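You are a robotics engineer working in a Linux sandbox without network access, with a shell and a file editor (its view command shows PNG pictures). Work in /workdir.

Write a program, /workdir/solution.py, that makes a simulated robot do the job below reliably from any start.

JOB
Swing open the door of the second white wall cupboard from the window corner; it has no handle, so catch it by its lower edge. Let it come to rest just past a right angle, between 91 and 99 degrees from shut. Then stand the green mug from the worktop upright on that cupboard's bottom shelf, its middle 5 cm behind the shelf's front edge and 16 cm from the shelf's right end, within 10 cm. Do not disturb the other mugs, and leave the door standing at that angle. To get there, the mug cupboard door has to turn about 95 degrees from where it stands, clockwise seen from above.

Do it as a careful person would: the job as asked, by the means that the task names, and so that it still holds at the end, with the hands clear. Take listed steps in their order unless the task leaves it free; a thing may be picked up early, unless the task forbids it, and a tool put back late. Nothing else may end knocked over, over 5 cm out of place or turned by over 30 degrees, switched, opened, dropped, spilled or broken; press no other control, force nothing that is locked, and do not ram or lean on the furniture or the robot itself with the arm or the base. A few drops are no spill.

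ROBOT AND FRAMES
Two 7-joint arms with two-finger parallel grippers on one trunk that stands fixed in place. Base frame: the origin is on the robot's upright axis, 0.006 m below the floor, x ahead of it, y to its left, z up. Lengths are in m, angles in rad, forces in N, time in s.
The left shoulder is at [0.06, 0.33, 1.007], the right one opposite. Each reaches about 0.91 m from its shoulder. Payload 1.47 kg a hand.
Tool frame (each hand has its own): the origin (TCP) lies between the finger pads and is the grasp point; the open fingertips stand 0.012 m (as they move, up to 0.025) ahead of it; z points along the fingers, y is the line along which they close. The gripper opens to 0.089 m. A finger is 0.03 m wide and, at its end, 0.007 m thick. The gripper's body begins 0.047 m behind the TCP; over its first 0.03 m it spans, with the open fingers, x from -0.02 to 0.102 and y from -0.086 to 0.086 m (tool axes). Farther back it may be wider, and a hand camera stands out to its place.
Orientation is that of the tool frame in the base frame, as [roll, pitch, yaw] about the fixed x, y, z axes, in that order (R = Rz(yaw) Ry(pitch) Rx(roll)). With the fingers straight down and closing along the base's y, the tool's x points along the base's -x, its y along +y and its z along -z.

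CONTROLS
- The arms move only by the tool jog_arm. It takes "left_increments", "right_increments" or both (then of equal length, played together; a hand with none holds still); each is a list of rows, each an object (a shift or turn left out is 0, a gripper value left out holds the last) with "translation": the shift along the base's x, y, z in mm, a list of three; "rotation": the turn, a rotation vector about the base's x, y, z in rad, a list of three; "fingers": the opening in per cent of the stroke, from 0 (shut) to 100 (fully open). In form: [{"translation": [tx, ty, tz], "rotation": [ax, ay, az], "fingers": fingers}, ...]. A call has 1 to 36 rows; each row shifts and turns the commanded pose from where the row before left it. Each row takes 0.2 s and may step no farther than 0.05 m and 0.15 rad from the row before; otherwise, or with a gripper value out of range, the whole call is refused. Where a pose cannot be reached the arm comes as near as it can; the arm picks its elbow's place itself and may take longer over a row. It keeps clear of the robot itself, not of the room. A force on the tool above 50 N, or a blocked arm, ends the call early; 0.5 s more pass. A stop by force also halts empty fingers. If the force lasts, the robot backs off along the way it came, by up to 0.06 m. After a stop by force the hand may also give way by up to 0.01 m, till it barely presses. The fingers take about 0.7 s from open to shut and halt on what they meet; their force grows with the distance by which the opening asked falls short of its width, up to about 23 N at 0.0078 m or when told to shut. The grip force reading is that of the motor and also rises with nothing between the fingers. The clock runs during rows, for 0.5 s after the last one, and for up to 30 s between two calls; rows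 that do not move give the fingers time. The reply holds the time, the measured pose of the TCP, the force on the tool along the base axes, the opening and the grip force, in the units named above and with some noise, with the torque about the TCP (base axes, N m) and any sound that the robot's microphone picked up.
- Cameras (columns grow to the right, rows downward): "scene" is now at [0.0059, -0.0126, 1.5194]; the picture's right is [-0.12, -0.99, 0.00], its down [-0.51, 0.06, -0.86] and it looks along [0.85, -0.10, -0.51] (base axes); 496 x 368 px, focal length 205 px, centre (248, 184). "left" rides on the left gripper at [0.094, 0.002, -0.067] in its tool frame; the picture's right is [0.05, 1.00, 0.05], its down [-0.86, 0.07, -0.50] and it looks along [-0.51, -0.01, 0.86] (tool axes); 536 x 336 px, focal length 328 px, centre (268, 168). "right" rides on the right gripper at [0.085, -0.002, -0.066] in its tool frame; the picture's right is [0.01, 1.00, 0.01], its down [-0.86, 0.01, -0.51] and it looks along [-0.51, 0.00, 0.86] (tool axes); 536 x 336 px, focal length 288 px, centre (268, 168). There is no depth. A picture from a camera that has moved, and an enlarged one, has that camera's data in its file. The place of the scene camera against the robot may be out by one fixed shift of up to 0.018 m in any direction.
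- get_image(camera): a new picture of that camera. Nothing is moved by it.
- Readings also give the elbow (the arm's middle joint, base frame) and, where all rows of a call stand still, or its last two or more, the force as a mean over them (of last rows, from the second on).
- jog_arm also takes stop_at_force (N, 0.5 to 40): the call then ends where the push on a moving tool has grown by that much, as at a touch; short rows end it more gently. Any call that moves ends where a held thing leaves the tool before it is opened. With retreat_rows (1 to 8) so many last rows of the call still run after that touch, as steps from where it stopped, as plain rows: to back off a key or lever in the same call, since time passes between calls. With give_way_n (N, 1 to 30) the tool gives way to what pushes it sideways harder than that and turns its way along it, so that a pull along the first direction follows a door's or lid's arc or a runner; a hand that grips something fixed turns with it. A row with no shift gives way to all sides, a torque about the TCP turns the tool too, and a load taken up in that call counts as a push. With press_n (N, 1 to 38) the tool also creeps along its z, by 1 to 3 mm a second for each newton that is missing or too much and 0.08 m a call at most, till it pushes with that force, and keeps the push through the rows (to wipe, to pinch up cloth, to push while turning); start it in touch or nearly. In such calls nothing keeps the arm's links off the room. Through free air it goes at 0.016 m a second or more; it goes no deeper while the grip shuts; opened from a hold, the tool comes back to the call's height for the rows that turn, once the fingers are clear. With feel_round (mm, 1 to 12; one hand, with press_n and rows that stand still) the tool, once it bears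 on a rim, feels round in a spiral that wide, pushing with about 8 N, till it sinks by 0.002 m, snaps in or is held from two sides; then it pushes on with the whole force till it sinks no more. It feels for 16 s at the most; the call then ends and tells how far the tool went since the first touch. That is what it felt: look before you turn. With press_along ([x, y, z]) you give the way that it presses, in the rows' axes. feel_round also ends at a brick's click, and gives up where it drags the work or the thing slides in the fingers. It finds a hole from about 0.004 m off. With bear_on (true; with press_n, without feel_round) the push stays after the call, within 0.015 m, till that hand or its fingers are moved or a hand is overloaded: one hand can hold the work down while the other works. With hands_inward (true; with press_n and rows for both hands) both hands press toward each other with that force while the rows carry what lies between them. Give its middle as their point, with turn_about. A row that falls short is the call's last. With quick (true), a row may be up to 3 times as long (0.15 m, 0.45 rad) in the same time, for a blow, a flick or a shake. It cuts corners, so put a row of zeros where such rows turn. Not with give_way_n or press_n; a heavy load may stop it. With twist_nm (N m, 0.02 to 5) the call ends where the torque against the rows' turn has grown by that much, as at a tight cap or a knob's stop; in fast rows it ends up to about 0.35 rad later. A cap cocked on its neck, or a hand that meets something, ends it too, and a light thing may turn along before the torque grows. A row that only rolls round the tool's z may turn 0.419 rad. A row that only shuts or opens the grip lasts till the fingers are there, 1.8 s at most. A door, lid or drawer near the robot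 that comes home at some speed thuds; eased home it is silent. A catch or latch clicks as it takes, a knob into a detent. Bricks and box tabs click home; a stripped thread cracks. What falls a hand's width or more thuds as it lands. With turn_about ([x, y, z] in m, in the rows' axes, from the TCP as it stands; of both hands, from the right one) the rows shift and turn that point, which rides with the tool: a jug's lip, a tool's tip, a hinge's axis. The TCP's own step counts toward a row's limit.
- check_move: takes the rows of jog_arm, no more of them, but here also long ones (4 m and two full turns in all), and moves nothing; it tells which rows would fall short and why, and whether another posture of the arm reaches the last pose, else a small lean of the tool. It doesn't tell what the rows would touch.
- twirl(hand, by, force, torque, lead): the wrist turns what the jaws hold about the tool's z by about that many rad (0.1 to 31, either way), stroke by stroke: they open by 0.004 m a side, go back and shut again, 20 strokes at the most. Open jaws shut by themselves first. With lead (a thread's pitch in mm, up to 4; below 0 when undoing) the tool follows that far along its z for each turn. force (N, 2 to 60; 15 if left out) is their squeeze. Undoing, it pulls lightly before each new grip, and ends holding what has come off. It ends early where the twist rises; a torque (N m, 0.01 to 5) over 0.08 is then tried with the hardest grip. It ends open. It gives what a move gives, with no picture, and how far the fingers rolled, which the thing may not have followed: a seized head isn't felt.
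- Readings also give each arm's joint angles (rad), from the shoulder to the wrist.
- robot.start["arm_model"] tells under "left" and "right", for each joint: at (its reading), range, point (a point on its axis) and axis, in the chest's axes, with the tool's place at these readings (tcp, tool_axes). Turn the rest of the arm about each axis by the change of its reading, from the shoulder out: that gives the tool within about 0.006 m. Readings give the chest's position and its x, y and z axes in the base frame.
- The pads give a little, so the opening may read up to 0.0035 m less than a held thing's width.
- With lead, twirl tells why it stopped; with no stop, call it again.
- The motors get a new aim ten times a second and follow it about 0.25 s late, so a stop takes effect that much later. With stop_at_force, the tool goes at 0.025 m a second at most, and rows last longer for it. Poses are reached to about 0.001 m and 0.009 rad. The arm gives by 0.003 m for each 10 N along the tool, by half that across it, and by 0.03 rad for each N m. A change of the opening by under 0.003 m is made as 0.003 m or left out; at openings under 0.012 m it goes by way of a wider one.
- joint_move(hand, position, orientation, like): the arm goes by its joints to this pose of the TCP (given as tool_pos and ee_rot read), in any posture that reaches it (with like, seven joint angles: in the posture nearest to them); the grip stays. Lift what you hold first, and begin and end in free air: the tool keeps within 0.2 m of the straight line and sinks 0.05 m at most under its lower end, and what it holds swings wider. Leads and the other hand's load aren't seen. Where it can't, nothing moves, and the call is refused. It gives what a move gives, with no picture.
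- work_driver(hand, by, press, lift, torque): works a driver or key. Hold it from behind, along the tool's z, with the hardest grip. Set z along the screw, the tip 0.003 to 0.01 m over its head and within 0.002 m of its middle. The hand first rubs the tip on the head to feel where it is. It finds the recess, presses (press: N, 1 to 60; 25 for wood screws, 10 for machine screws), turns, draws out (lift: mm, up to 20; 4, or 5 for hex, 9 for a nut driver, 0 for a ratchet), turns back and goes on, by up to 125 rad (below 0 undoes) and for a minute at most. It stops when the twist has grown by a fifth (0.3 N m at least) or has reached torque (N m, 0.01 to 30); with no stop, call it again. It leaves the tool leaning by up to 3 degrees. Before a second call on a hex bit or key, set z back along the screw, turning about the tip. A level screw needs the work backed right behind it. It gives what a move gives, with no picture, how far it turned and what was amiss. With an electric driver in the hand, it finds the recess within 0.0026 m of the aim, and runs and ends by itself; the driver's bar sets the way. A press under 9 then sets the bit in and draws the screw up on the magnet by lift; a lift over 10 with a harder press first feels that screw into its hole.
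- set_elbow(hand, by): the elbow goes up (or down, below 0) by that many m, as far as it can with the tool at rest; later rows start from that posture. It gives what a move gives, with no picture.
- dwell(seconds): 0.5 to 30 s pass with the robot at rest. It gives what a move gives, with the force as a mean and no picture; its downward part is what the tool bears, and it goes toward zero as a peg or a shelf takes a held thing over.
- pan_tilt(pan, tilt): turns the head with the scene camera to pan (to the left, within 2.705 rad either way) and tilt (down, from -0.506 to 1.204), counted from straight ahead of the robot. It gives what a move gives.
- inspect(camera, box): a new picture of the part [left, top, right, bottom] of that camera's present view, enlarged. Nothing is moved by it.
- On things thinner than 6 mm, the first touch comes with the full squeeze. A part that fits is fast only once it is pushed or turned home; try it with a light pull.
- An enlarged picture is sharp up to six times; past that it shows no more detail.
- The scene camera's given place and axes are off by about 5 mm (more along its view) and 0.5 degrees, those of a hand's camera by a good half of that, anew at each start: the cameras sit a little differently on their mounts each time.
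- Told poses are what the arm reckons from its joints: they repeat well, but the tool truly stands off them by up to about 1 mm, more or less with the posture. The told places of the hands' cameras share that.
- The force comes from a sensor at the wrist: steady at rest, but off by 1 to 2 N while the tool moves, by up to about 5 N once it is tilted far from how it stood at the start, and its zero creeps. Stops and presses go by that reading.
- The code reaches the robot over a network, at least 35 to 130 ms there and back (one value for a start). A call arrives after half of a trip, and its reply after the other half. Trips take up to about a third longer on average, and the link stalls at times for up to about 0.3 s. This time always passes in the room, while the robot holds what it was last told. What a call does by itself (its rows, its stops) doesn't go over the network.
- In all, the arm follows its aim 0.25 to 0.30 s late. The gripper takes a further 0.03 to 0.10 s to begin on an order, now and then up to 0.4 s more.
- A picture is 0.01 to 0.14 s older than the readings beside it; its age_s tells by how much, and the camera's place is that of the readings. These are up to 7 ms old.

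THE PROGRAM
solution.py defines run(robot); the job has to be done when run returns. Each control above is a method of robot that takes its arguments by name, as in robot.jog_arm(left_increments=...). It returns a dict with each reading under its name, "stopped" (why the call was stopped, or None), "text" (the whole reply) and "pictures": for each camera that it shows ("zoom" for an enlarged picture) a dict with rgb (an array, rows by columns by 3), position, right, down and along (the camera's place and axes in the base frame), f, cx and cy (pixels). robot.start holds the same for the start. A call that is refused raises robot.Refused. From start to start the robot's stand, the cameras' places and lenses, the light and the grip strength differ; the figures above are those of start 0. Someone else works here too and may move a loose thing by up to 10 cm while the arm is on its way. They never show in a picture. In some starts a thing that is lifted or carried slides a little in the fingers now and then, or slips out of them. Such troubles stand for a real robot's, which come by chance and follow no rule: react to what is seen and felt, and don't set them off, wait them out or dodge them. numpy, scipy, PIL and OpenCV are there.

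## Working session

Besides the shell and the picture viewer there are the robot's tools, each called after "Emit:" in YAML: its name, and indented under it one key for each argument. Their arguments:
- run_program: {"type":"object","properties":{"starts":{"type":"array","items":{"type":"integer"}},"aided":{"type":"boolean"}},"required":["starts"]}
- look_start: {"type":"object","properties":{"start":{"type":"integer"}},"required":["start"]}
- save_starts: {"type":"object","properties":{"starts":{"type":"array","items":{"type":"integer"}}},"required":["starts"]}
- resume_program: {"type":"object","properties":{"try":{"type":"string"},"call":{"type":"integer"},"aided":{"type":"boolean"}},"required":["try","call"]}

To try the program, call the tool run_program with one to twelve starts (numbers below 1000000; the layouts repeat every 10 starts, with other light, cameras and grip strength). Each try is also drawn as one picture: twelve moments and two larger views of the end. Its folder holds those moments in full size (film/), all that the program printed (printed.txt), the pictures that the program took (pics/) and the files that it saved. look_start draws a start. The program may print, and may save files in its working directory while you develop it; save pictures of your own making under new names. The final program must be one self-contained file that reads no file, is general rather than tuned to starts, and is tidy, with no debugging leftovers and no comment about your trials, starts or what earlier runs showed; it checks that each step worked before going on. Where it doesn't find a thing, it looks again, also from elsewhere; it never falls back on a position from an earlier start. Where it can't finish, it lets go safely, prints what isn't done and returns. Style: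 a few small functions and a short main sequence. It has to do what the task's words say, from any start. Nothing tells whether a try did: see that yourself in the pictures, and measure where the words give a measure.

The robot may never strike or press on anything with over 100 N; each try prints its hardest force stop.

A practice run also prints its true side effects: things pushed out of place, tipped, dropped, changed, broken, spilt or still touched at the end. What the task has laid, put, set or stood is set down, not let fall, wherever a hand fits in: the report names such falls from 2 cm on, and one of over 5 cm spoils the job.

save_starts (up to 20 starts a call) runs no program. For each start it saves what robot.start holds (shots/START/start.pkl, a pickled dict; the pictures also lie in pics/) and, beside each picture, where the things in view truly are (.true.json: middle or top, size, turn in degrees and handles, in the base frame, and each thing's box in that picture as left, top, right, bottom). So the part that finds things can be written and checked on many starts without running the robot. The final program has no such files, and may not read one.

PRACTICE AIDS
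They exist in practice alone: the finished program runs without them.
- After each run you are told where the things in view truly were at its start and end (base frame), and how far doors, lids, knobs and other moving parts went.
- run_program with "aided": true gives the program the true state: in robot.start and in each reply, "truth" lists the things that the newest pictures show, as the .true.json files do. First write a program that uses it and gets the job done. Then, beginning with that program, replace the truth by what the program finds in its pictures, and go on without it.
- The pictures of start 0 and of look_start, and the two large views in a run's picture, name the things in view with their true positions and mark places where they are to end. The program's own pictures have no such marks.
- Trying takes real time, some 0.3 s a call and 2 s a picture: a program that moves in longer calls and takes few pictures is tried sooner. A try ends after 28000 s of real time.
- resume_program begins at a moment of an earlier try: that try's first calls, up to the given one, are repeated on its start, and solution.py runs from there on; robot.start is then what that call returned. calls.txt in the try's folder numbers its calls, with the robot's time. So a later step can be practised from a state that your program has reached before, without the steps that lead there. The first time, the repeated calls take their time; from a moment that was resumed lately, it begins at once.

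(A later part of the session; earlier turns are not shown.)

Emit:
run_program:
  starts: [410,421,432,443,454,465,476,487,498,509,830560,915234]

```text
start 410: the program ran to its end; ended at 152 s after 65 calls; force stops 0; side effects: none; picture: runs/056_start410/film.png
truly, at the start (base frame, m): mug cupboard door middle [0.828, -0.242, 1.796], turned to 0.0 degrees (shut 0.0, open 100.0); mug middle [0.565, -0.387, 0.962], turned -40.0 degrees
truly, at the end (base frame, m): mug cupboard door middle [0.794, 0.163, 1.796], turned to 94.3 degrees (shut 0.0, open 100.0); mug middle [0.813, -0.392, 1.405], turned 15.0 degrees; teacup middle [0.779, -0.429, 1.686], turned -101.0 degrees; mug middle [0.908, -0.259, 1.405], turned -129.0 degrees; teacup middle [0.864, -0.319, 1.686], turned -89.0 degrees; mug middle [0.892, -0.457, 1.405], turned -131.0 degrees; mug middle [0.995, -0.334, 1.405], turned -128.0 degrees; kettle lid middle [0.816, -0.232, 1.131], turned to -0.0 degrees (shut 0.0, open 82.0); teacup middle [0.91, -0.483, 1.686], turned -131.0 degrees; mug middle [1.007, -0.139, 1.405], turned -130.0 degrees; teacup middle [0.99, -0.32, 1.686], turned -159.0 degrees; teacup middle [0.984, -0.144, 1.686], turned -162.0 degrees
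truly, parts that move: mug cupboard door turns from 0 (shut) to 100 (open) degrees: 0 at the start, 0 to 94.3 on the way, 94.3 at the end; kettle lid turns from 0 (shut) to 82 (open) degrees: -0 at the start, -0 to -0 on the way, -0 at the end; kettle switch turns from 0 (shut) to 14 (open) degrees: 0 at the start, 0 to 0 on the way, 0 at the end; dishwasher start button slides from 0 (shut) to 2 (open) mm: -0 at the start, -0 to -0 on the way, -0 at the end
Done: the mug stands on the shelf and the door at 93 degrees.

start 421: the program ran to its end; ended at 151 s after 65 calls; force stops 0; side effects: none; picture: runs/056_start421/film.png
truly, at the start (base frame, m): mug cupboard door middle [0.386, -0.839, 1.784], turned to 0.0 degrees (shut 0.0, open 100.0); mug middle [0.105, -0.73, 0.95], turned -90.0 degrees
truly, at the end (base frame, m): mug cupboard door middle [0.678, -0.554, 1.784], turned to 94.9 degrees (shut 0.0, open 100.0); mug middle [0.283, -0.936, 1.393], turned -48.0 degrees; teacup middle [0.228, -0.936, 1.674], turned -148.0 degrees; mug middle [0.424, -0.912, 1.393], turned -179.0 degrees; teacup middle [0.369, -0.912, 1.674], turned 137.0 degrees; mug middle [0.262, -1.027, 1.393], turned 179.0 degrees; mug middle [0.422, -1.027, 1.393], turned -178.0 degrees; mug middle [0.58, -0.911, 1.393], turned -180.0 degrees; teacup middle [0.556, -0.927, 1.674], turned 158.0 degrees; kettle lid middle [0.386, -0.824, 1.119], turned to -0.0 degrees (shut 0.0, open 82.0); teacup middle [0.219, -1.073, 1.674], turned 142.0 degrees; teacup middle [0.454, -1.065, 1.674], turned -131.0 degrees
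truly, parts that move: mug cupboard door turns from 0 (shut) to 100 (open) degrees: 0 at the start, 0 to 94.9 on the way, 94.9 at the end; kettle lid turns from 0 (shut) to 82 (open) degrees: -0 at the start, -0 to -0 on the way, -0 at the end; kettle switch turns from 0 (shut) to 14 (open) degrees: 0 at the start, 0 to 0 on the way, 0 at the end
Done: the mug stands on the shelf and the door at 96 degrees.

start 432: the program ran to its end; ended at 156 s after 65 calls; force stops 0; side effects: none; picture: runs/056_start432/film.png
truly, at the start (base frame, m): mug cupboard door middle [0.423, -0.829, 1.797], turned to 0.0 degrees (shut 0.0, open 100.0); mug middle [0.138, -0.734, 0.964], turned -87.0 degrees
truly, at the end (base frame, m): mug cupboard door middle [0.705, -0.529, 1.797], turned to 95.9 degrees (shut 0.0, open 100.0); mug middle [0.335, -0.921, 1.407], turned -33.0 degrees; teacup middle [0.311, -0.91, 1.688], turned -178.0 degrees; mug middle [0.465, -0.899, 1.407], turned -176.0 degrees; teacup middle [0.448, -0.887, 1.688], turned 169.0 degrees; mug middle [0.309, -1.022, 1.407], turned -178.0 degrees; teacup middle [0.278, -1.018, 1.688], turned 179.0 degrees; mug middle [0.469, -1.014, 1.407], turned -175.0 degrees; teacup middle [0.411, -1.019, 1.688], turned 128.0 degrees; mug middle [0.62, -0.89, 1.407], turned -177.0 degrees; teacup middle [0.596, -0.899, 1.688], turned -164.0 degrees; kettle lid middle [0.422, -0.814, 1.133], turned to -0.0 degrees (shut 0.0, open 82.0)
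truly, parts that move: mug cupboard door turns from 0 (shut) to 100 (open) degrees: 0 at the start, 0 to 95.9 on the way, 95.9 at the end; kettle lid turns from 0 (shut) to 82 (open) degrees: -0 at the start, -0 to -0 on the way, -0 at the end; kettle switch turns from 0 (shut) to 14 (open) degrees: 0 at the start, 0 to 0 on the way, 0 at the end
Done: the mug stands on the shelf and the door at 96 degrees.

start 443: the program ran to its end; ended at 157 s after 65 calls; force stops 0; side effects: none; picture: runs/056_start443/film.png
truly, at the start (base frame, m): mug cupboard door middle [0.812, -0.327, 1.794], turned to 0.0 degrees (shut 0.0, open 100.0); mug middle [0.534, -0.444, 0.96], turned -46.0 degrees
truly, at the end (base frame, m): mug cupboard door middle [0.82, 0.079, 1.794], turned to 94.3 degrees (shut 0.0, open 100.0); mug middle [0.798, -0.447, 1.403], turned 24.0 degrees; teacup middle [0.726, -0.489, 1.684], turned -155.0 degrees; mug middle [0.889, -0.353, 1.403], turned -135.0 degrees; teacup middle [0.882, -0.38, 1.684], turned -126.0 degrees; mug middle [0.853, -0.548, 1.403], turned -137.0 degrees; mug middle [0.968, -0.436, 1.403], turned -134.0 degrees; kettle lid middle [0.801, -0.316, 1.129], turned to -0.0 degrees (shut 0.0, open 82.0); teacup middle [0.914, -0.528, 1.684], turned -99.0 degrees; mug middle [1.0, -0.244, 1.403], turned -136.0 degrees; teacup middle [0.989, -0.251, 1.684], turned -150.0 degrees
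truly, parts that move: mug cupboard door turns from 0 (shut) to 100 (open) degrees: 0 at the start, 0 to 94.3 on the way, 94.3 at the end; kettle lid turns from 0 (shut) to 82 (open) degrees: -0 at the start, -0 to -0 on the way, -0 at the end; kettle switch turns from 0 (shut) to 14 (open) degrees: 0 at the start, 0 to 0 on the way, 0 at the end; dishwasher start button slides from 0 (shut) to 2 (open) mm: -0 at the start, -0 to -0 on the way, -0 at the end
Done: the mug stands on the shelf and the door at 95 degrees.

start 454: the program ran to its end; ended at 158 s after 65 calls; force stops 0; side effects: none; picture: runs/056_start454/film.png
truly, at the start (base frame, m): mug cupboard door middle [0.441, -0.833, 1.792], turned to 0.0 degrees (shut 0.0, open 100.0); mug middle [0.154, -0.742, 0.958], turned -86.0 degrees
truly, at the end (base frame, m): mug cupboard door middle [0.711, -0.529, 1.792], turned to 94.3 degrees (shut 0.0, open 100.0); mug middle [0.345, -0.93, 1.401], turned -44.0 degrees; teacup middle [0.287, -0.912, 1.682], turned -165.0 degrees; mug middle [0.484, -0.902, 1.401], turned -175.0 degrees; teacup middle [0.474, -0.904, 1.682], turned -178.0 degrees; mug middle [0.33, -1.028, 1.401], turned -177.0 degrees; mug middle [0.49, -1.017, 1.401], turned -175.0 degrees; mug middle [0.639, -0.891, 1.401], turned -176.0 degrees; kettle lid middle [0.44, -0.817, 1.127], turned to -0.0 degrees (shut 0.0, open 82.0); teacup middle [0.468, -1.021, 1.682], turned 129.0 degrees; teacup middle [0.637, -0.894, 1.682], turned -174.0 degrees
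truly, parts that move: mug cupboard door turns from 0 (shut) to 100 (open) degrees: 0 at the start, 0 to 94.3 on the way, 94.3 at the end; kettle lid turns from 0 (shut) to 82 (open) degrees: -0 at the start, -0 to -0 on the way, -0 at the end; kettle switch turns from 0 (shut) to 14 (open) degrees: 0 at the start, 0 to 0 on the way, 0 at the end
Done: the mug stands on the shelf and the door at 94 degrees.

start 465: the program ran to its end; ended at 180 s after 77 calls; force stops 0; side effects: none; picture: runs/056_start465/film.png
truly, at the start (base frame, m): mug cupboard door middle [0.43, -0.728, 1.781], turned to 0.0 degrees (shut 0.0, open 100.0); mug middle [0.141, -0.643, 0.947], turned -85.0 degrees; kettle lid middle [0.428, -0.713, 1.116], turned to -0.0 degrees (shut 0.0, open 82.0)
truly, at the end (base frame, m): mug cupboard door middle [0.695, -0.419, 1.781], turned to 94.6 degrees (shut 0.0, open 100.0); mug middle [0.339, -0.818, 1.39], turned -27.0 degrees; teacup middle [0.272, -0.817, 1.671], turned -149.0 degrees; mug middle [0.474, -0.797, 1.39], turned -174.0 degrees; teacup middle [0.449, -0.8, 1.671], turned 163.0 degrees; mug middle [0.322, -0.925, 1.39], turned -176.0 degrees; teacup middle [0.379, -0.944, 1.671], turned -148.0 degrees; mug middle [0.482, -0.912, 1.39], turned -173.0 degrees; teacup middle [0.603, -0.786, 1.671], turned -157.0 degrees; mug middle [0.629, -0.783, 1.39], turned -175.0 degrees; kettle lid middle [0.428, -0.713, 1.116], turned to -0.0 degrees (shut 0.0, open 82.0)
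truly, parts that move: mug cupboard door turns from 0 (shut) to 100 (open) degrees: 0 at the start, 0 to 94.6 on the way, 94.6 at the end; kettle lid turns from 0 (shut) to 82 (open) degrees: -0 at the start, -0 to -0 on the way, -0 at the end; dishwasher program dial turns from 0 (shut) to 240 (open) degrees: 0 at the start, 0 to 0 on the way, 0 at the end; kettle switch turns from 0 (shut) to 14 (open) degrees: 0 at the start, 0 to 0 on the way, 0 at the end
Done: the mug stands on the shelf and the door at 95 degrees.

start 476: the program ran to its end; ended at 185 s after 76 calls; force stops 0; side effects: none; picture: runs/056_start476/film.png
truly, at the start (base frame, m): mug cupboard door middle [0.767, -0.417, 1.786], turned to 0.0 degrees (shut 0.0, open 100.0); mug middle [0.481, -0.509, 0.952], turned -51.0 degrees
truly, at the end (base frame, m): mug cupboard door middle [0.812, -0.012, 1.786], turned to 94.5 degrees (shut 0.0, open 100.0); mug middle [0.739, -0.534, 1.395], turned 20.0 degrees; teacup middle [0.685, -0.564, 1.676], turned -172.0 degrees; mug middle [0.842, -0.449, 1.395], turned -140.0 degrees; teacup middle [0.832, -0.491, 1.676], turned -115.0 degrees; mug middle [0.789, -0.64, 1.395], turned -142.0 degrees; mug middle [0.914, -0.539, 1.395], turned -139.0 degrees; teacup middle [0.807, -0.677, 1.676], turned -103.0 degrees; kettle lid middle [0.757, -0.405, 1.121], turned to -0.0 degrees (shut 0.0, open 82.0); mug middle [0.963, -0.35, 1.395], turned -141.0 degrees; teacup middle [0.94, -0.361, 1.676], turned -135.0 degrees; teacup middle [0.91, -0.572, 1.676], turned -119.0 degrees
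truly, parts that move: mug cupboard door turns from 0 (shut) to 100 (open) degrees: 0 at the start, 0 to 94.5 on the way, 94.5 at the end; kettle switch turns from 0 (shut) to 14 (open) degrees: 0 at the start, 0 to 0 on the way, 0 at the end; kettle lid turns from 0 (shut) to 82 (open) degrees: -0 at the start, -0 to -0 on the way, -0 at the end; plate cupboard door turns from 0 (shut) to 100 (open) degrees: 0 at the start, 0 to 0 on the way, 0 at the end
Done: the mug stands on the shelf and the door at 95 degrees.

start 487: the program ran to its end; ended at 206 s after 95 calls; force stops 0; side effects: none; picture: runs/056_start487/film.png
truly, at the start (base frame, m): mug cupboard door middle [0.39, -0.798, 1.793], turned to 0.0 degrees (shut 0.0, open 100.0); mug middle [0.102, -0.712, 0.96], turned -85.0 degrees
truly, at the end (base frame, m): mug cupboard door middle [0.655, -0.49, 1.793], turned to 94.3 degrees (shut 0.0, open 100.0); mug middle [0.264, -0.891, 1.403], turned -148.0 degrees; mug middle [0.434, -0.867, 1.403], turned -174.0 degrees; teacup middle [0.232, -0.905, 1.684], turned -136.0 degrees; teacup middle [0.406, -0.887, 1.684], turned -138.0 degrees; mug middle [0.281, -0.995, 1.403], turned -176.0 degrees; mug middle [0.441, -0.982, 1.403], turned -174.0 degrees; teacup middle [0.306, -0.995, 1.684], turned -135.0 degrees; kettle lid middle [0.389, -0.783, 1.129], turned to -0.0 degrees (shut 0.0, open 82.0); teacup middle [0.557, -0.871, 1.684], turned 172.0 degrees
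truly, parts that move: mug cupboard door turns from 0 (shut) to 100 (open) degrees: 0 at the start, 0 to 94.3 on the way, 94.3 at the end; kettle switch turns from 0 (shut) to 14 (open) degrees: 0 at the start, 0 to 0 on the way, 0 at the end; kettle lid turns from 0 (shut) to 82 (open) degrees: -0 at the start, -0 to -0 on the way, -0 at the end
Done: the mug stands on the shelf and the door at 94 degrees.

start 498: the program ran to its end; ended at 149 s after 65 calls; force stops 0; side effects: none; picture: runs/056_start498/film.png
truly, at the start (base frame, m): mug cupboard door middle [0.523, -0.748, 1.796], turned to 0.0 degrees (shut 0.0, open 100.0); mug middle [0.235, -0.661, 0.963], turned -85.0 degrees
truly, at the end (base frame, m): mug cupboard door middle [0.792, -0.44, 1.796], turned to 95.1 degrees (shut 0.0, open 100.0); mug middle [0.433, -0.837, 1.406], turned -30.0 degrees; teacup middle [0.372, -0.839, 1.686], turned -162.0 degrees; mug middle [0.567, -0.817, 1.406], turned -174.0 degrees; teacup middle [0.557, -0.819, 1.686], turned -177.0 degrees; mug middle [0.414, -0.944, 1.406], turned -176.0 degrees; mug middle [0.574, -0.932, 1.406], turned -174.0 degrees; teacup middle [0.534, -0.918, 1.686], turned 139.0 degrees; teacup middle [0.398, -0.965, 1.686], turned -130.0 degrees; mug middle [0.722, -0.803, 1.406], turned -175.0 degrees; kettle lid middle [0.522, -0.732, 1.131], turned to -0.0 degrees (shut 0.0, open 82.0); teacup middle [0.707, -0.818, 1.686], turned 178.0 degrees
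truly, parts that move: mug cupboard door turns from 0 (shut) to 100 (open) degrees: 0 at the start, 0 to 95.1 on the way, 95.1 at the end; kettle lid turns from 0 (shut) to 82 (open) degrees: -0 at the start, -0 to -0 on the way, -0 at the end; kettle switch turns from 0 (shut) to 14 (open) degrees: 0 at the start, 0 to 0 on the way, 0 at the end
Done: the mug stands on the shelf and the door at 96 degrees.

start 509: the program ran to its end; ended at 149 s after 65 calls; force stops 0; side effects: none; picture: runs/056_start509/film.png
truly, at the start (base frame, m): mug cupboard door middle [0.347, -0.799, 1.796], turned to 0.0 degrees (shut 0.0, open 100.0); mug middle [0.065, -0.694, 0.962], turned -89.0 degrees
truly, at the end (base frame, m): mug cupboard door middle [0.634, -0.508, 1.796], turned to 95.0 degrees (shut 0.0, open 100.0); mug middle [0.249, -0.885, 1.405], turned -32.0 degrees; teacup middle [0.185, -0.897, 1.686], turned 159.0 degrees; mug middle [0.386, -0.87, 1.405], turned -178.0 degrees; teacup middle [0.346, -0.884, 1.686], turned -133.0 degrees; mug middle [0.226, -0.988, 1.405], turned -180.0 degrees; mug middle [0.386, -0.986, 1.405], turned -177.0 degrees; teacup middle [0.518, -0.864, 1.686], turned 170.0 degrees; mug middle [0.542, -0.867, 1.405], turned -179.0 degrees; teacup middle [0.203, -1.035, 1.686], turned 140.0 degrees; kettle lid middle [0.346, -0.783, 1.131], turned to -0.0 degrees (shut 0.0, open 82.0); teacup middle [0.374, -1.016, 1.686], turned -178.0 degrees
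truly, parts that move: mug cupboard door turns from 0 (shut) to 100 (open) degrees: 0 at the start, 0 to 95 on the way, 95 at the end; dishwasher power button slides from 0 (shut) to 2 (open) mm: -0 at the start, -0 to -0 on the way, -0 at the end; kettle lid turns from 0 (shut) to 82 (open) degrees: -0 at the start, -0 to -0 on the way, -0 at the end; kettle switch turns from 0 (shut) to 14 (open) degrees: 0 at the start, 0 to 0 on the way, 0 at the end
Done: the mug stands on the shelf and the door at 95 degrees.

start 830560: the program ran to its end; ended at 151 s after 65 calls; force stops 0; side effects: none; picture: runs/056_start830560/film.png
truly, at the start (base frame, m): mug cupboard door middle [0.828, -0.242, 1.796], turned to 0.0 degrees (shut 0.0, open 100.0); mug middle [0.565, -0.387, 0.962], turned -40.0 degrees
truly, at the end (base frame, m): mug cupboard door middle [0.793, 0.161, 1.796], turned to 93.8 degrees (shut 0.0, open 100.0); mug middle [0.823, -0.383, 1.405], turned -24.0 degrees; teacup middle [0.779, -0.429, 1.686], turned -101.0 degrees; mug middle [0.908, -0.259, 1.405], turned -129.0 degrees; teacup middle [0.864, -0.319, 1.686], turned -89.0 degrees; mug middle [0.892, -0.457, 1.405], turned -131.0 degrees; mug middle [0.995, -0.334, 1.405], turned -128.0 degrees; kettle lid middle [0.816, -0.232, 1.131], turned to -0.0 degrees (shut 0.0, open 82.0); teacup middle [0.91, -0.483, 1.686], turned -131.0 degrees; mug middle [1.007, -0.139, 1.405], turned -130.0 degrees; teacup middle [0.99, -0.32, 1.686], turned -159.0 degrees; teacup middle [0.984, -0.144, 1.686], turned -162.0 degrees
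truly, parts that move: mug cupboard door turns from 0 (shut) to 100 (open) degrees: 0 at the start, 0 to 93.8 on the way, 93.8 at the end; kettle lid turns from 0 (shut) to 82 (open) degrees: -0 at the start, -0 to -0 on the way, -0 at the end; kettle switch turns from 0 (shut) to 14 (open) degrees: 0 at the start, 0 to 0 on the way, 0 at the end
Done: the mug stands on the shelf and the door at 94 degrees.

start 915234: the program ran to its end; ended at 152 s after 65 calls; force stops 0; side effects: none; picture: runs/056_start915234/film.png
truly, at the start (base frame, m): mug cupboard door middle [0.441, -0.833, 1.792], turned to 0.0 degrees (shut 0.0, open 100.0); mug middle [0.154, -0.742, 0.958], turned -86.0 degrees
truly, at the end (base frame, m): mug cupboard door middle [0.713, -0.529, 1.792], turned to 94.7 degrees (shut 0.0, open 100.0); mug middle [0.348, -0.92, 1.401], turned -45.0 degrees; teacup middle [0.287, -0.912, 1.682], turned -165.0 degrees; mug middle [0.484, -0.902, 1.401], turned -175.0 degrees; teacup middle [0.474, -0.904, 1.682], turned -178.0 degrees; mug middle [0.33, -1.028, 1.401], turned -177.0 degrees; teacup middle [0.348, -1.019, 1.682], turned 163.0 degrees; mug middle [0.49, -1.017, 1.401], turned -175.0 degrees; mug middle [0.639, -0.891, 1.401], turned -176.0 degrees; kettle lid middle [0.44, -0.817, 1.127], turned to -0.0 degrees (shut 0.0, open 82.0); teacup middle [0.468, -1.021, 1.682], turned 129.0 degrees; teacup middle [0.637, -0.894, 1.682], turned -174.0 degrees
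truly, parts that move: mug cupboard door turns from 0 (shut) to 100 (open) degrees: 0 at the start, 0 to 94.7 on the way, 94.7 at the end; kettle lid turns from 0 (shut) to 82 (open) degrees: -0 at the start, -0 to -0 on the way, -0 at the end; dishwasher program dial turns from 0 (shut) to 240 (open) degrees: 0 at the start, 0 to 0 on the way, 0 at the end; dishwasher power button slides from 0 (shut) to 2 (open) mm: -0 at the start, -0 to -0 on the way, -0 at the end; kettle switch turns from 0 (shut) to 14 (open) degrees: 0 at the start, 0 to 0 on the way, 0 at the end
Done: the mug stands on the shelf and the door at 96 degrees.
```

```bash
cd /workdir && cat > dev/mont.py <<'E'
import glob,cv2,numpy as np,os,sys
out,cols=sys.argv[1],7
rows=[]
for a in sys.argv[2:]:
    d,i,j=(a.split(':')+['2','99'])[:3] if ':' in a else (a,'2','99')
    fs=sorted(glob.glob(f'/workdir/runs/{d}/pics/*_right.png'))[int(i):int(j)]
    ims=[]
    for f in fs:
        im=cv2.resize(cv2.imread(f),(268,168),interpolation=cv2.INTER_AREA)
        cv2.putText(im,f"{d.split('start')[1]} {os.path.basename(f)[:3]}",(3,14),0,0.5,(0,255,255),1)
        ims.append(im)
    while len(ims)%cols: ims.append(np.zeros_like(ims[0]))
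    rows+=[np.hstack(ims[k:k+cols]) for k in range(0,len(ims),cols)]
cv2.imwrite(out,np.vstack(rows))
E
python3 dev/mont.py dev/m056.png 056_start487 056_start465:2:9 056_start476:2:9
```

```text
(no output)
```

View /workdir/dev/m056.png

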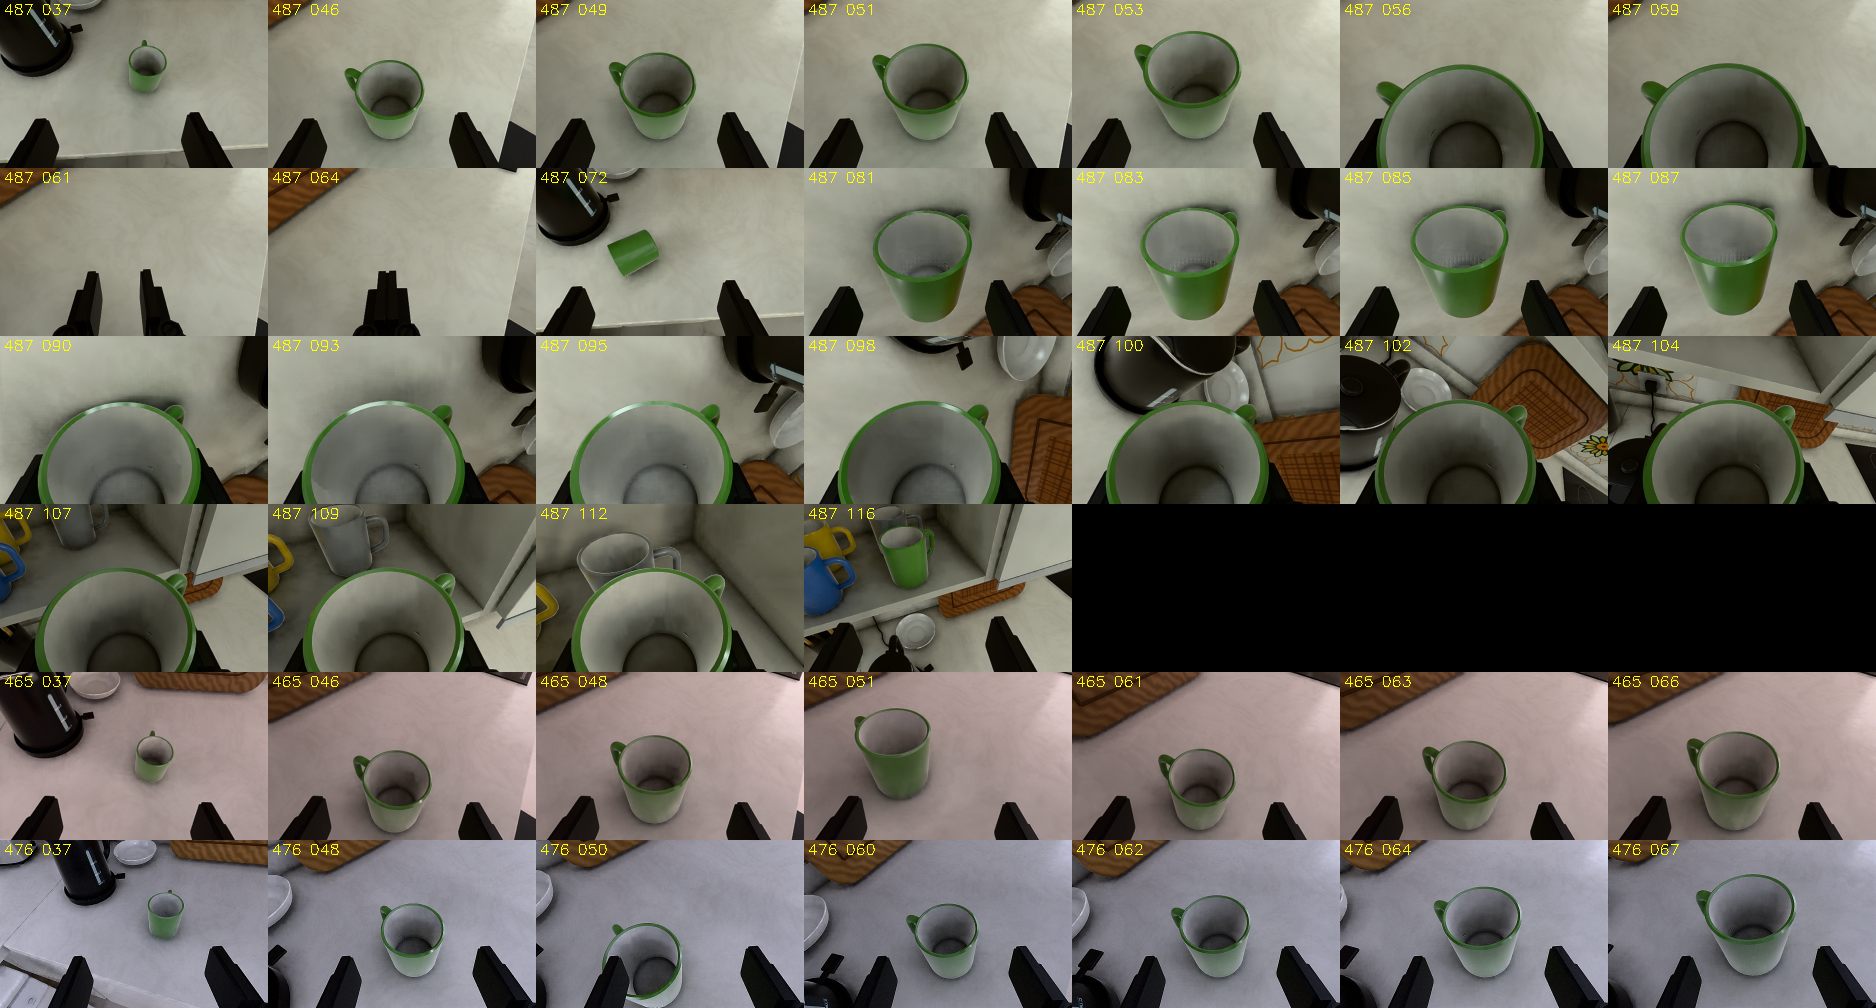

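Emit:
run_program:
  starts: [520,531,542,553,564,575,586,597,608,619,240871,358926]

```text
start 520: the program ran to its end; ended at 151 s after 65 calls; force stops 0; side effects: none; picture: runs/057_start520/film.png
truly, at the start (base frame, m): mug cupboard door middle [0.828, -0.242, 1.796], turned to 0.0 degrees (shut 0.0, open 100.0); mug middle [0.565, -0.387, 0.962], turned -40.0 degrees
truly, at the end (base frame, m): mug cupboard door middle [0.796, 0.164, 1.796], turned to 94.7 degrees (shut 0.0, open 100.0); mug middle [0.805, -0.379, 1.405], turned 30.0 degrees; teacup middle [0.779, -0.429, 1.686], turned -101.0 degrees; mug middle [0.908, -0.259, 1.405], turned -129.0 degrees; teacup middle [0.864, -0.319, 1.686], turned -89.0 degrees; mug middle [0.892, -0.457, 1.405], turned -131.0 degrees; mug middle [0.995, -0.334, 1.405], turned -128.0 degrees; kettle lid middle [0.816, -0.232, 1.131], turned to -0.0 degrees (shut 0.0, open 82.0); teacup middle [0.91, -0.483, 1.686], turned -131.0 degrees; mug middle [1.007, -0.139, 1.405], turned -130.0 degrees; teacup middle [0.99, -0.32, 1.686], turned -159.0 degrees
truly, parts that move: mug cupboard door turns from 0 (shut) to 100 (open) degrees: 0 at the start, 0 to 94.7 on the way, 94.7 at the end; kettle lid turns from 0 (shut) to 82 (open) degrees: -0 at the start, -0 to -0 on the way, -0 at the end; kettle switch turns from 0 (shut) to 14 (open) degrees: 0 at the start, 0 to 0 on the way, 0 at the end; dishwasher start button slides from 0 (shut) to 2 (open) mm: -0 at the start, -0 to -0 on the way, -0 at the end
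Done: the mug stands on the shelf and the door at 95 degrees.

start 531: the program ran to its end; ended at 261 s after 116 calls; force stops 0; side effects: none; picture: runs/057_start531/film.png
truly, at the start (base frame, m): mug cupboard door middle [0.386, -0.839, 1.784], turned to 0.0 degrees (shut 0.0, open 100.0); mug middle [0.105, -0.73, 0.95], turned -90.0 degrees
truly, at the end (base frame, m): mug cupboard door middle [0.673, -0.553, 1.784], turned to 94.0 degrees (shut 0.0, open 100.0); mug middle [0.258, -0.92, 1.393], turned -145.0 degrees; mug middle [0.424, -0.912, 1.393], turned -179.0 degrees; teacup middle [0.369, -0.912, 1.674], turned 137.0 degrees; teacup middle [0.228, -0.936, 1.674], turned -148.0 degrees; mug middle [0.262, -1.027, 1.393], turned 179.0 degrees; mug middle [0.422, -1.027, 1.393], turned -178.0 degrees; kettle lid middle [0.386, -0.824, 1.119], turned to -0.0 degrees (shut 0.0, open 82.0); teacup middle [0.556, -0.927, 1.674], turned 158.0 degrees; teacup middle [0.219, -1.073, 1.674], turned 142.0 degrees; teacup middle [0.454, -1.065, 1.674], turned -131.0 degrees
truly, parts that move: mug cupboard door turns from 0 (shut) to 100 (open) degrees: 0 at the start, 0 to 94 on the way, 94 at the end; kettle lid turns from 0 (shut) to 82 (open) degrees: -0 at the start, -0 to -0 on the way, -0 at the end; kettle switch turns from 0 (shut) to 14 (open) degrees: 0 at the start, 0 to 0 on the way, 0 at the end; dishwasher start button slides from 0 (shut) to 2 (open) mm: -0 at the start, -0 to -0 on the way, -0 at the end
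Done: the mug stands on the shelf and the door at 96 degrees.

start 542: the program ran to its end; ended at 157 s after 67 calls; force stops 0; side effects: none; picture: runs/057_start542/film.png
truly, at the start (base frame, m): mug cupboard door middle [0.423, -0.829, 1.797], turned to 0.0 degrees (shut 0.0, open 100.0); mug middle [0.138, -0.734, 0.964], turned -87.0 degrees
truly, at the end (base frame, m): mug cupboard door middle [0.699, -0.529, 1.797], turned to 94.6 degrees (shut 0.0, open 100.0); mug middle [0.326, -0.924, 1.407], turned -45.0 degrees; teacup middle [0.311, -0.91, 1.688], turned -178.0 degrees; mug middle [0.465, -0.899, 1.407], turned -176.0 degrees; teacup middle [0.448, -0.887, 1.688], turned 169.0 degrees; mug middle [0.309, -1.022, 1.407], turned -178.0 degrees; teacup middle [0.278, -1.018, 1.688], turned 179.0 degrees; mug middle [0.469, -1.014, 1.407], turned -175.0 degrees; teacup middle [0.411, -1.019, 1.688], turned 128.0 degrees; mug middle [0.62, -0.89, 1.407], turned -177.0 degrees; teacup middle [0.596, -0.899, 1.688], turned -164.0 degrees; kettle lid middle [0.422, -0.814, 1.133], turned to -0.0 degrees (shut 0.0, open 82.0)
truly, parts that move: mug cupboard door turns from 0 (shut) to 100 (open) degrees: 0 at the start, 0 to 94.6 on the way, 94.6 at the end; kettle lid turns from 0 (shut) to 82 (open) degrees: -0 at the start, -0 to -0 on the way, -0 at the end; kettle switch turns from 0 (shut) to 14 (open) degrees: 0 at the start, 0 to 0 on the way, 0 at the end
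Done: the mug stands on the shelf and the door at 94 degrees.

start 553: the program ran to its end; ended at 152 s after 65 calls; force stops 0; side effects: none; picture: runs/057_start553/film.png
truly, at the start (base frame, m): mug cupboard door middle [0.812, -0.327, 1.794], turned to 0.0 degrees (shut 0.0, open 100.0); mug middle [0.534, -0.444, 0.96], turned -46.0 degrees
truly, at the end (base frame, m): mug cupboard door middle [0.815, 0.075, 1.794], turned to 92.9 degrees (shut 0.0, open 100.0); mug middle [0.797, -0.451, 1.403], turned 25.0 degrees; teacup middle [0.726, -0.489, 1.684], turned -155.0 degrees; mug middle [0.889, -0.353, 1.403], turned -135.0 degrees; teacup middle [0.882, -0.38, 1.684], turned -126.0 degrees; mug middle [0.853, -0.548, 1.403], turned -137.0 degrees; mug middle [0.968, -0.436, 1.403], turned -134.0 degrees; teacup middle [0.914, -0.528, 1.684], turned -99.0 degrees; kettle lid middle [0.801, -0.316, 1.129], turned to -0.0 degrees (shut 0.0, open 82.0); mug middle [1.0, -0.244, 1.403], turned -136.0 degrees; teacup middle [0.989, -0.251, 1.684], turned -150.0 degrees
truly, parts that move: mug cupboard door turns from 0 (shut) to 100 (open) degrees: 0 at the start, 0 to 92.9 on the way, 92.9 at the end; kettle lid turns from 0 (shut) to 82 (open) degrees: -0 at the start, -0 to -0 on the way, -0 at the end; kettle switch turns from 0 (shut) to 14 (open) degrees: 0 at the start, 0 to 0 on the way, 0 at the end; dishwasher start button slides from 0 (shut) to 2 (open) mm: -0 at the start, -0 to -0 on the way, -0 at the end
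Done: the mug stands on the shelf and the door at 94 degrees.

start 564: the program ran to its end; ended at 162 s after 65 calls; force stops 0; side effects: none; picture: runs/057_start564/film.png
truly, at the start (base frame, m): mug cupboard door middle [0.441, -0.833, 1.792], turned to 0.0 degrees (shut 0.0, open 100.0); mug middle [0.154, -0.742, 0.958], turned -86.0 degrees
truly, at the end (base frame, m): mug cupboard door middle [0.712, -0.529, 1.792], turned to 94.6 degrees (shut 0.0, open 100.0); mug middle [0.355, -0.911, 1.401], turned -17.0 degrees; teacup middle [0.287, -0.912, 1.682], turned -165.0 degrees; mug middle [0.484, -0.902, 1.401], turned -175.0 degrees; teacup middle [0.474, -0.904, 1.682], turned -178.0 degrees; mug middle [0.33, -1.028, 1.401], turned -177.0 degrees; mug middle [0.49, -1.017, 1.401], turned -175.0 degrees; mug middle [0.639, -0.891, 1.401], turned -176.0 degrees; teacup middle [0.468, -1.021, 1.682], turned 129.0 degrees; kettle lid middle [0.44, -0.817, 1.127], turned to -0.0 degrees (shut 0.0, open 82.0); teacup middle [0.637, -0.894, 1.682], turned -174.0 degrees
truly, parts that move: mug cupboard door turns from 0 (shut) to 100 (open) degrees: 0 at the start, 0 to 94.6 on the way, 94.6 at the end; kettle lid turns from 0 (shut) to 82 (open) degrees: -0 at the start, -0 to -0 on the way, -0 at the end; kettle switch turns from 0 (shut) to 14 (open) degrees: 0 at the start, 0 to 0 on the way, 0 at the end
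Done: the mug stands on the shelf and the door at 94 degrees.

start 575: the program ran to its end; ended at 148 s after 65 calls; force stops 0; side effects: none; picture: runs/057_start575/film.png
truly, at the start (base frame, m): mug cupboard door middle [0.43, -0.728, 1.781], turned to 0.0 degrees (shut 0.0, open 100.0); mug middle [0.141, -0.643, 0.947], turned -85.0 degrees; kettle lid middle [0.428, -0.713, 1.116], turned to -0.0 degrees (shut 0.0, open 82.0)
truly, at the end (base frame, m): mug cupboard door middle [0.698, -0.419, 1.781], turned to 95.3 degrees (shut 0.0, open 100.0); mug middle [0.342, -0.81, 1.39], turned -13.0 degrees; teacup middle [0.272, -0.817, 1.671], turned -149.0 degrees; mug middle [0.474, -0.797, 1.39], turned -174.0 degrees; teacup middle [0.449, -0.8, 1.671], turned 163.0 degrees; mug middle [0.322, -0.925, 1.39], turned -176.0 degrees; mug middle [0.482, -0.912, 1.39], turned -173.0 degrees; teacup middle [0.379, -0.944, 1.671], turned -148.0 degrees; teacup middle [0.603, -0.786, 1.671], turned -157.0 degrees; mug middle [0.629, -0.783, 1.39], turned -175.0 degrees; kettle lid middle [0.428, -0.713, 1.116], turned to -0.0 degrees (shut 0.0, open 82.0)
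truly, parts that move: mug cupboard door turns from 0 (shut) to 100 (open) degrees: 0 at the start, 0 to 95.3 on the way, 95.3 at the end; kettle lid turns from 0 (shut) to 82 (open) degrees: -0 at the start, -0 to -0 on the way, -0 at the end; kettle switch turns from 0 (shut) to 14 (open) degrees: 0 at the start, 0 to 0 on the way, 0 at the end
Done: the mug stands on the shelf and the door at 95 degrees.

start 586: the program ran to its end; ended at 146 s after 65 calls; force stops 0; side effects: none; picture: runs/057_start586/film.png
truly, at the start (base frame, m): mug cupboard door middle [0.767, -0.417, 1.786], turned to 0.0 degrees (shut 0.0, open 100.0); mug middle [0.481, -0.509, 0.952], turned -51.0 degrees
truly, at the end (base frame, m): mug cupboard door middle [0.815, -0.01, 1.786], turned to 95.3 degrees (shut 0.0, open 100.0); mug middle [0.74, -0.548, 1.395], turned -15.0 degrees; teacup middle [0.685, -0.564, 1.676], turned -172.0 degrees; mug middle [0.842, -0.449, 1.395], turned -140.0 degrees; teacup middle [0.832, -0.491, 1.676], turned -115.0 degrees; mug middle [0.789, -0.64, 1.395], turned -142.0 degrees; mug middle [0.914, -0.539, 1.395], turned -139.0 degrees; kettle lid middle [0.757, -0.405, 1.121], turned to -0.0 degrees (shut 0.0, open 82.0); mug middle [0.963, -0.35, 1.395], turned -141.0 degrees; teacup middle [0.807, -0.677, 1.676], turned -103.0 degrees; teacup middle [0.94, -0.361, 1.676], turned -135.0 degrees; teacup middle [0.91, -0.572, 1.676], turned -119.0 degrees
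truly, parts that move: mug cupboard door turns from 0 (shut) to 100 (open) degrees: 0 at the start, 0 to 95.3 on the way, 95.3 at the end; kettle lid turns from 0 (shut) to 82 (open) degrees: -0 at the start, -0 to -0 on the way, -0 at the end; kettle switch turns from 0 (shut) to 14 (open) degrees: 0 at the start, 0 to 0 on the way, 0 at the end
Done: the mug stands on the shelf and the door at 94 degrees.

start 597: the program ran to its end; ended at 149 s after 65 calls; force stops 0; side effects: none; picture: runs/057_start597/film.png
truly, at the start (base frame, m): mug cupboard door middle [0.39, -0.798, 1.793], turned to 0.0 degrees (shut 0.0, open 100.0); mug middle [0.102, -0.712, 0.96], turned -85.0 degrees
truly, at the end (base frame, m): mug cupboard door middle [0.653, -0.49, 1.793], turned to 93.9 degrees (shut 0.0, open 100.0); mug middle [0.3, -0.888, 1.403], turned -28.0 degrees; teacup middle [0.232, -0.905, 1.684], turned -136.0 degrees; mug middle [0.434, -0.867, 1.403], turned -174.0 degrees; teacup middle [0.406, -0.887, 1.684], turned -138.0 degrees; mug middle [0.281, -0.995, 1.403], turned -176.0 degrees; teacup middle [0.306, -0.995, 1.684], turned -135.0 degrees; mug middle [0.441, -0.982, 1.403], turned -174.0 degrees; mug middle [0.589, -0.854, 1.403], turned -175.0 degrees; teacup middle [0.557, -0.871, 1.684], turned 172.0 degrees; kettle lid middle [0.389, -0.783, 1.129], turned to -0.0 degrees (shut 0.0, open 82.0)
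truly, parts that move: mug cupboard door turns from 0 (shut) to 100 (open) degrees: 0 at the start, 0 to 93.9 on the way, 93.9 at the end; kettle lid turns from 0 (shut) to 82 (open) degrees: -0 at the start, -0 to -0 on the way, -0 at the end; dishwasher program dial turns from 0 (shut) to 240 (open) degrees: 0 at the start, 0 to 0 on the way, 0 at the end; dishwasher power button slides from 0 (shut) to 2 (open) mm: -0 at the start, -0 to -0 on the way, -0 at the end; kettle switch turns from 0 (shut) to 14 (open) degrees: 0 at the start, 0 to 0 on the way, 0 at the end
Done: the mug stands on the shelf and the door at 94 degrees.

start 608: the program ran to its end; ended at 150 s after 66 calls; force stops 0; side effects: none; picture: runs/057_start608/film.png
truly, at the start (base frame, m): mug cupboard door middle [0.523, -0.748, 1.796], turned to 0.0 degrees (shut 0.0, open 100.0); mug middle [0.235, -0.661, 0.963], turned -85.0 degrees
truly, at the end (base frame, m): mug cupboard door middle [0.793, -0.439, 1.796], turned to 95.4 degrees (shut 0.0, open 100.0); mug middle [0.434, -0.839, 1.406], turned -28.0 degrees; teacup middle [0.372, -0.839, 1.686], turned -162.0 degrees; mug middle [0.567, -0.817, 1.406], turned -174.0 degrees; teacup middle [0.557, -0.819, 1.686], turned -177.0 degrees; mug middle [0.414, -0.944, 1.406], turned -176.0 degrees; teacup middle [0.534, -0.918, 1.686], turned 139.0 degrees; teacup middle [0.398, -0.965, 1.686], turned -130.0 degrees; mug middle [0.574, -0.932, 1.406], turned -174.0 degrees; mug middle [0.722, -0.803, 1.406], turned -175.0 degrees; kettle lid middle [0.522, -0.732, 1.131], turned to -0.0 degrees (shut 0.0, open 82.0); teacup middle [0.707, -0.818, 1.686], turned 178.0 degrees
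truly, parts that move: mug cupboard door turns from 0 (shut) to 100 (open) degrees: 0 at the start, 0 to 95.4 on the way, 95.4 at the end; kettle lid turns from 0 (shut) to 82 (open) degrees: -0 at the start, -0 to -0 on the way, -0 at the end; kettle switch turns from 0 (shut) to 14 (open) degrees: 0 at the start, 0 to 0 on the way, 0 at the end
Done: the mug stands on the shelf and the door at 96 degrees.

start 619: the program ran to its end; ended at 153 s after 65 calls; force stops 0; side effects: none; picture: runs/057_start619/film.png
truly, at the start (base frame, m): mug cupboard door middle [0.347, -0.799, 1.796], turned to 0.0 degrees (shut 0.0, open 100.0); mug middle [0.065, -0.694, 0.962], turned -89.0 degrees
truly, at the end (base frame, m): mug cupboard door middle [0.634, -0.508, 1.796], turned to 94.9 degrees (shut 0.0, open 100.0); mug middle [0.254, -0.877, 1.405], turned -18.0 degrees; teacup middle [0.185, -0.897, 1.686], turned 159.0 degrees; mug middle [0.386, -0.87, 1.405], turned -178.0 degrees; teacup middle [0.346, -0.884, 1.686], turned -133.0 degrees; mug middle [0.226, -0.988, 1.405], turned -180.0 degrees; mug middle [0.386, -0.986, 1.405], turned -177.0 degrees; kettle lid middle [0.346, -0.783, 1.131], turned to -0.0 degrees (shut 0.0, open 82.0); mug middle [0.542, -0.867, 1.405], turned -179.0 degrees; teacup middle [0.518, -0.864, 1.686], turned 170.0 degrees; teacup middle [0.203, -1.035, 1.686], turned 140.0 degrees; teacup middle [0.374, -1.016, 1.686], turned -178.0 degrees
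truly, parts that move: mug cupboard door turns from 0 (shut) to 100 (open) degrees: 0 at the start, 0 to 94.9 on the way, 94.9 at the end; kettle lid turns from 0 (shut) to 82 (open) degrees: -0 at the start, -0 to -0 on the way, -0 at the end; dishwasher program dial turns from 0 (shut) to 240 (open) degrees: 0 at the start, 0 to 0 on the way, 0 at the end; dishwasher power button slides from 0 (shut) to 2 (open) mm: -0 at the start, -0 to -0 on the way, -0 at the end; kettle switch turns from 0 (shut) to 14 (open) degrees: 0 at the start, 0 to 0 on the way, 0 at the end
Done: the mug stands on the shelf and the door at 95 degrees.

start 240871: the program ran to its end; ended at 175 s after 73 calls; force stops 0; side effects: none; picture: runs/057_start240871/film.png
truly, at the start (base frame, m): mug cupboard door middle [0.386, -0.839, 1.784], turned to 0.0 degrees (shut 0.0, open 100.0); mug middle [0.105, -0.73, 0.95], turned -90.0 degrees
truly, at the end (base frame, m): mug cupboard door middle [0.681, -0.554, 1.784], turned to 95.6 degrees (shut 0.0, open 100.0); mug middle [0.291, -0.92, 1.393], turned -34.0 degrees; mug middle [0.424, -0.912, 1.393], turned -179.0 degrees; teacup middle [0.228, -0.936, 1.674], turned -148.0 degrees; teacup middle [0.369, -0.912, 1.674], turned 137.0 degrees; mug middle [0.262, -1.027, 1.393], turned 179.0 degrees; mug middle [0.422, -1.027, 1.393], turned -178.0 degrees; mug middle [0.58, -0.911, 1.393], turned -180.0 degrees; kettle lid middle [0.386, -0.824, 1.119], turned to -0.0 degrees (shut 0.0, open 82.0); teacup middle [0.556, -0.927, 1.674], turned 158.0 degrees; teacup middle [0.219, -1.073, 1.674], turned 142.0 degrees; teacup middle [0.454, -1.065, 1.674], turned -131.0 degrees
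truly, parts that move: mug cupboard door turns from 0 (shut) to 100 (open) degrees: 0 at the start, 0 to 95.6 on the way, 95.6 at the end; kettle lid turns from 0 (shut) to 82 (open) degrees: -0 at the start, -0 to -0 on the way, -0 at the end; kettle switch turns from 0 (shut) to 14 (open) degrees: 0 at the start, 0 to 0 on the way, 0 at the end
Done: the mug stands on the shelf and the door at 96 degrees.

start 358926: the program ran to its end; ended at 155 s after 65 calls; force stops 0; side effects: none; picture: runs/057_start358926/film.png
truly, at the start (base frame, m): mug cupboard door middle [0.767, -0.417, 1.786], turned to 0.0 degrees (shut 0.0, open 100.0); mug middle [0.481, -0.509, 0.952], turned -51.0 degrees
truly, at the end (base frame, m): mug cupboard door middle [0.811, -0.013, 1.786], turned to 94.4 degrees (shut 0.0, open 100.0); mug middle [0.741, -0.538, 1.395], turned 21.0 degrees; teacup middle [0.685, -0.564, 1.676], turned -172.0 degrees; mug middle [0.842, -0.449, 1.395], turned -140.0 degrees; teacup middle [0.832, -0.491, 1.676], turned -115.0 degrees; mug middle [0.789, -0.64, 1.395], turned -142.0 degrees; mug middle [0.914, -0.539, 1.395], turned -139.0 degrees; teacup middle [0.807, -0.677, 1.676], turned -103.0 degrees; kettle lid middle [0.757, -0.405, 1.121], turned to -0.0 degrees (shut 0.0, open 82.0); mug middle [0.963, -0.35, 1.395], turned -141.0 degrees; teacup middle [0.94, -0.361, 1.676], turned -135.0 degrees; teacup middle [0.91, -0.572, 1.676], turned -119.0 degrees
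truly, parts that move: mug cupboard door turns from 0 (shut) to 100 (open) degrees: 0 at the start, 0 to 94.4 on the way, 94.4 at the end; kettle lid turns from 0 (shut) to 82 (open) degrees: -0 at the start, -0 to -0 on the way, -0 at the end; kettle switch turns from 0 (shut) to 14 (open) degrees: 0 at the start, 0 to 0 on the way, 0 at the end; dishwasher start button slides from 0 (shut) to 2 (open) mm: -0 at the start, -0 to -0 on the way, -0 at the end
Done: the mug stands on the shelf and the door at 95 degrees.
```

```bash
cd /workdir && python3 dev/mont.py dev/m057.png 057_start531 057_start240871:2:9; for s in 542 608; do ls runs/057_start$s/pics/*.png | wc -l; done; ls runs/057_start520/pics/*.png | wc -l; diff <(cut -d' ' -f4 runs/057_start542/calls.txt) <(cut -d' ' -f4 runs/057_start520/calls.txt); diff <(cut -d' ' -f4 runs/057_start608/calls.txt) <(cut -d' ' -f4 runs/057_start520/calls.txt)
```

```text
24
23
23
3,4d2
< pan_tilt
< get_image
17d16
< jog_arm
```

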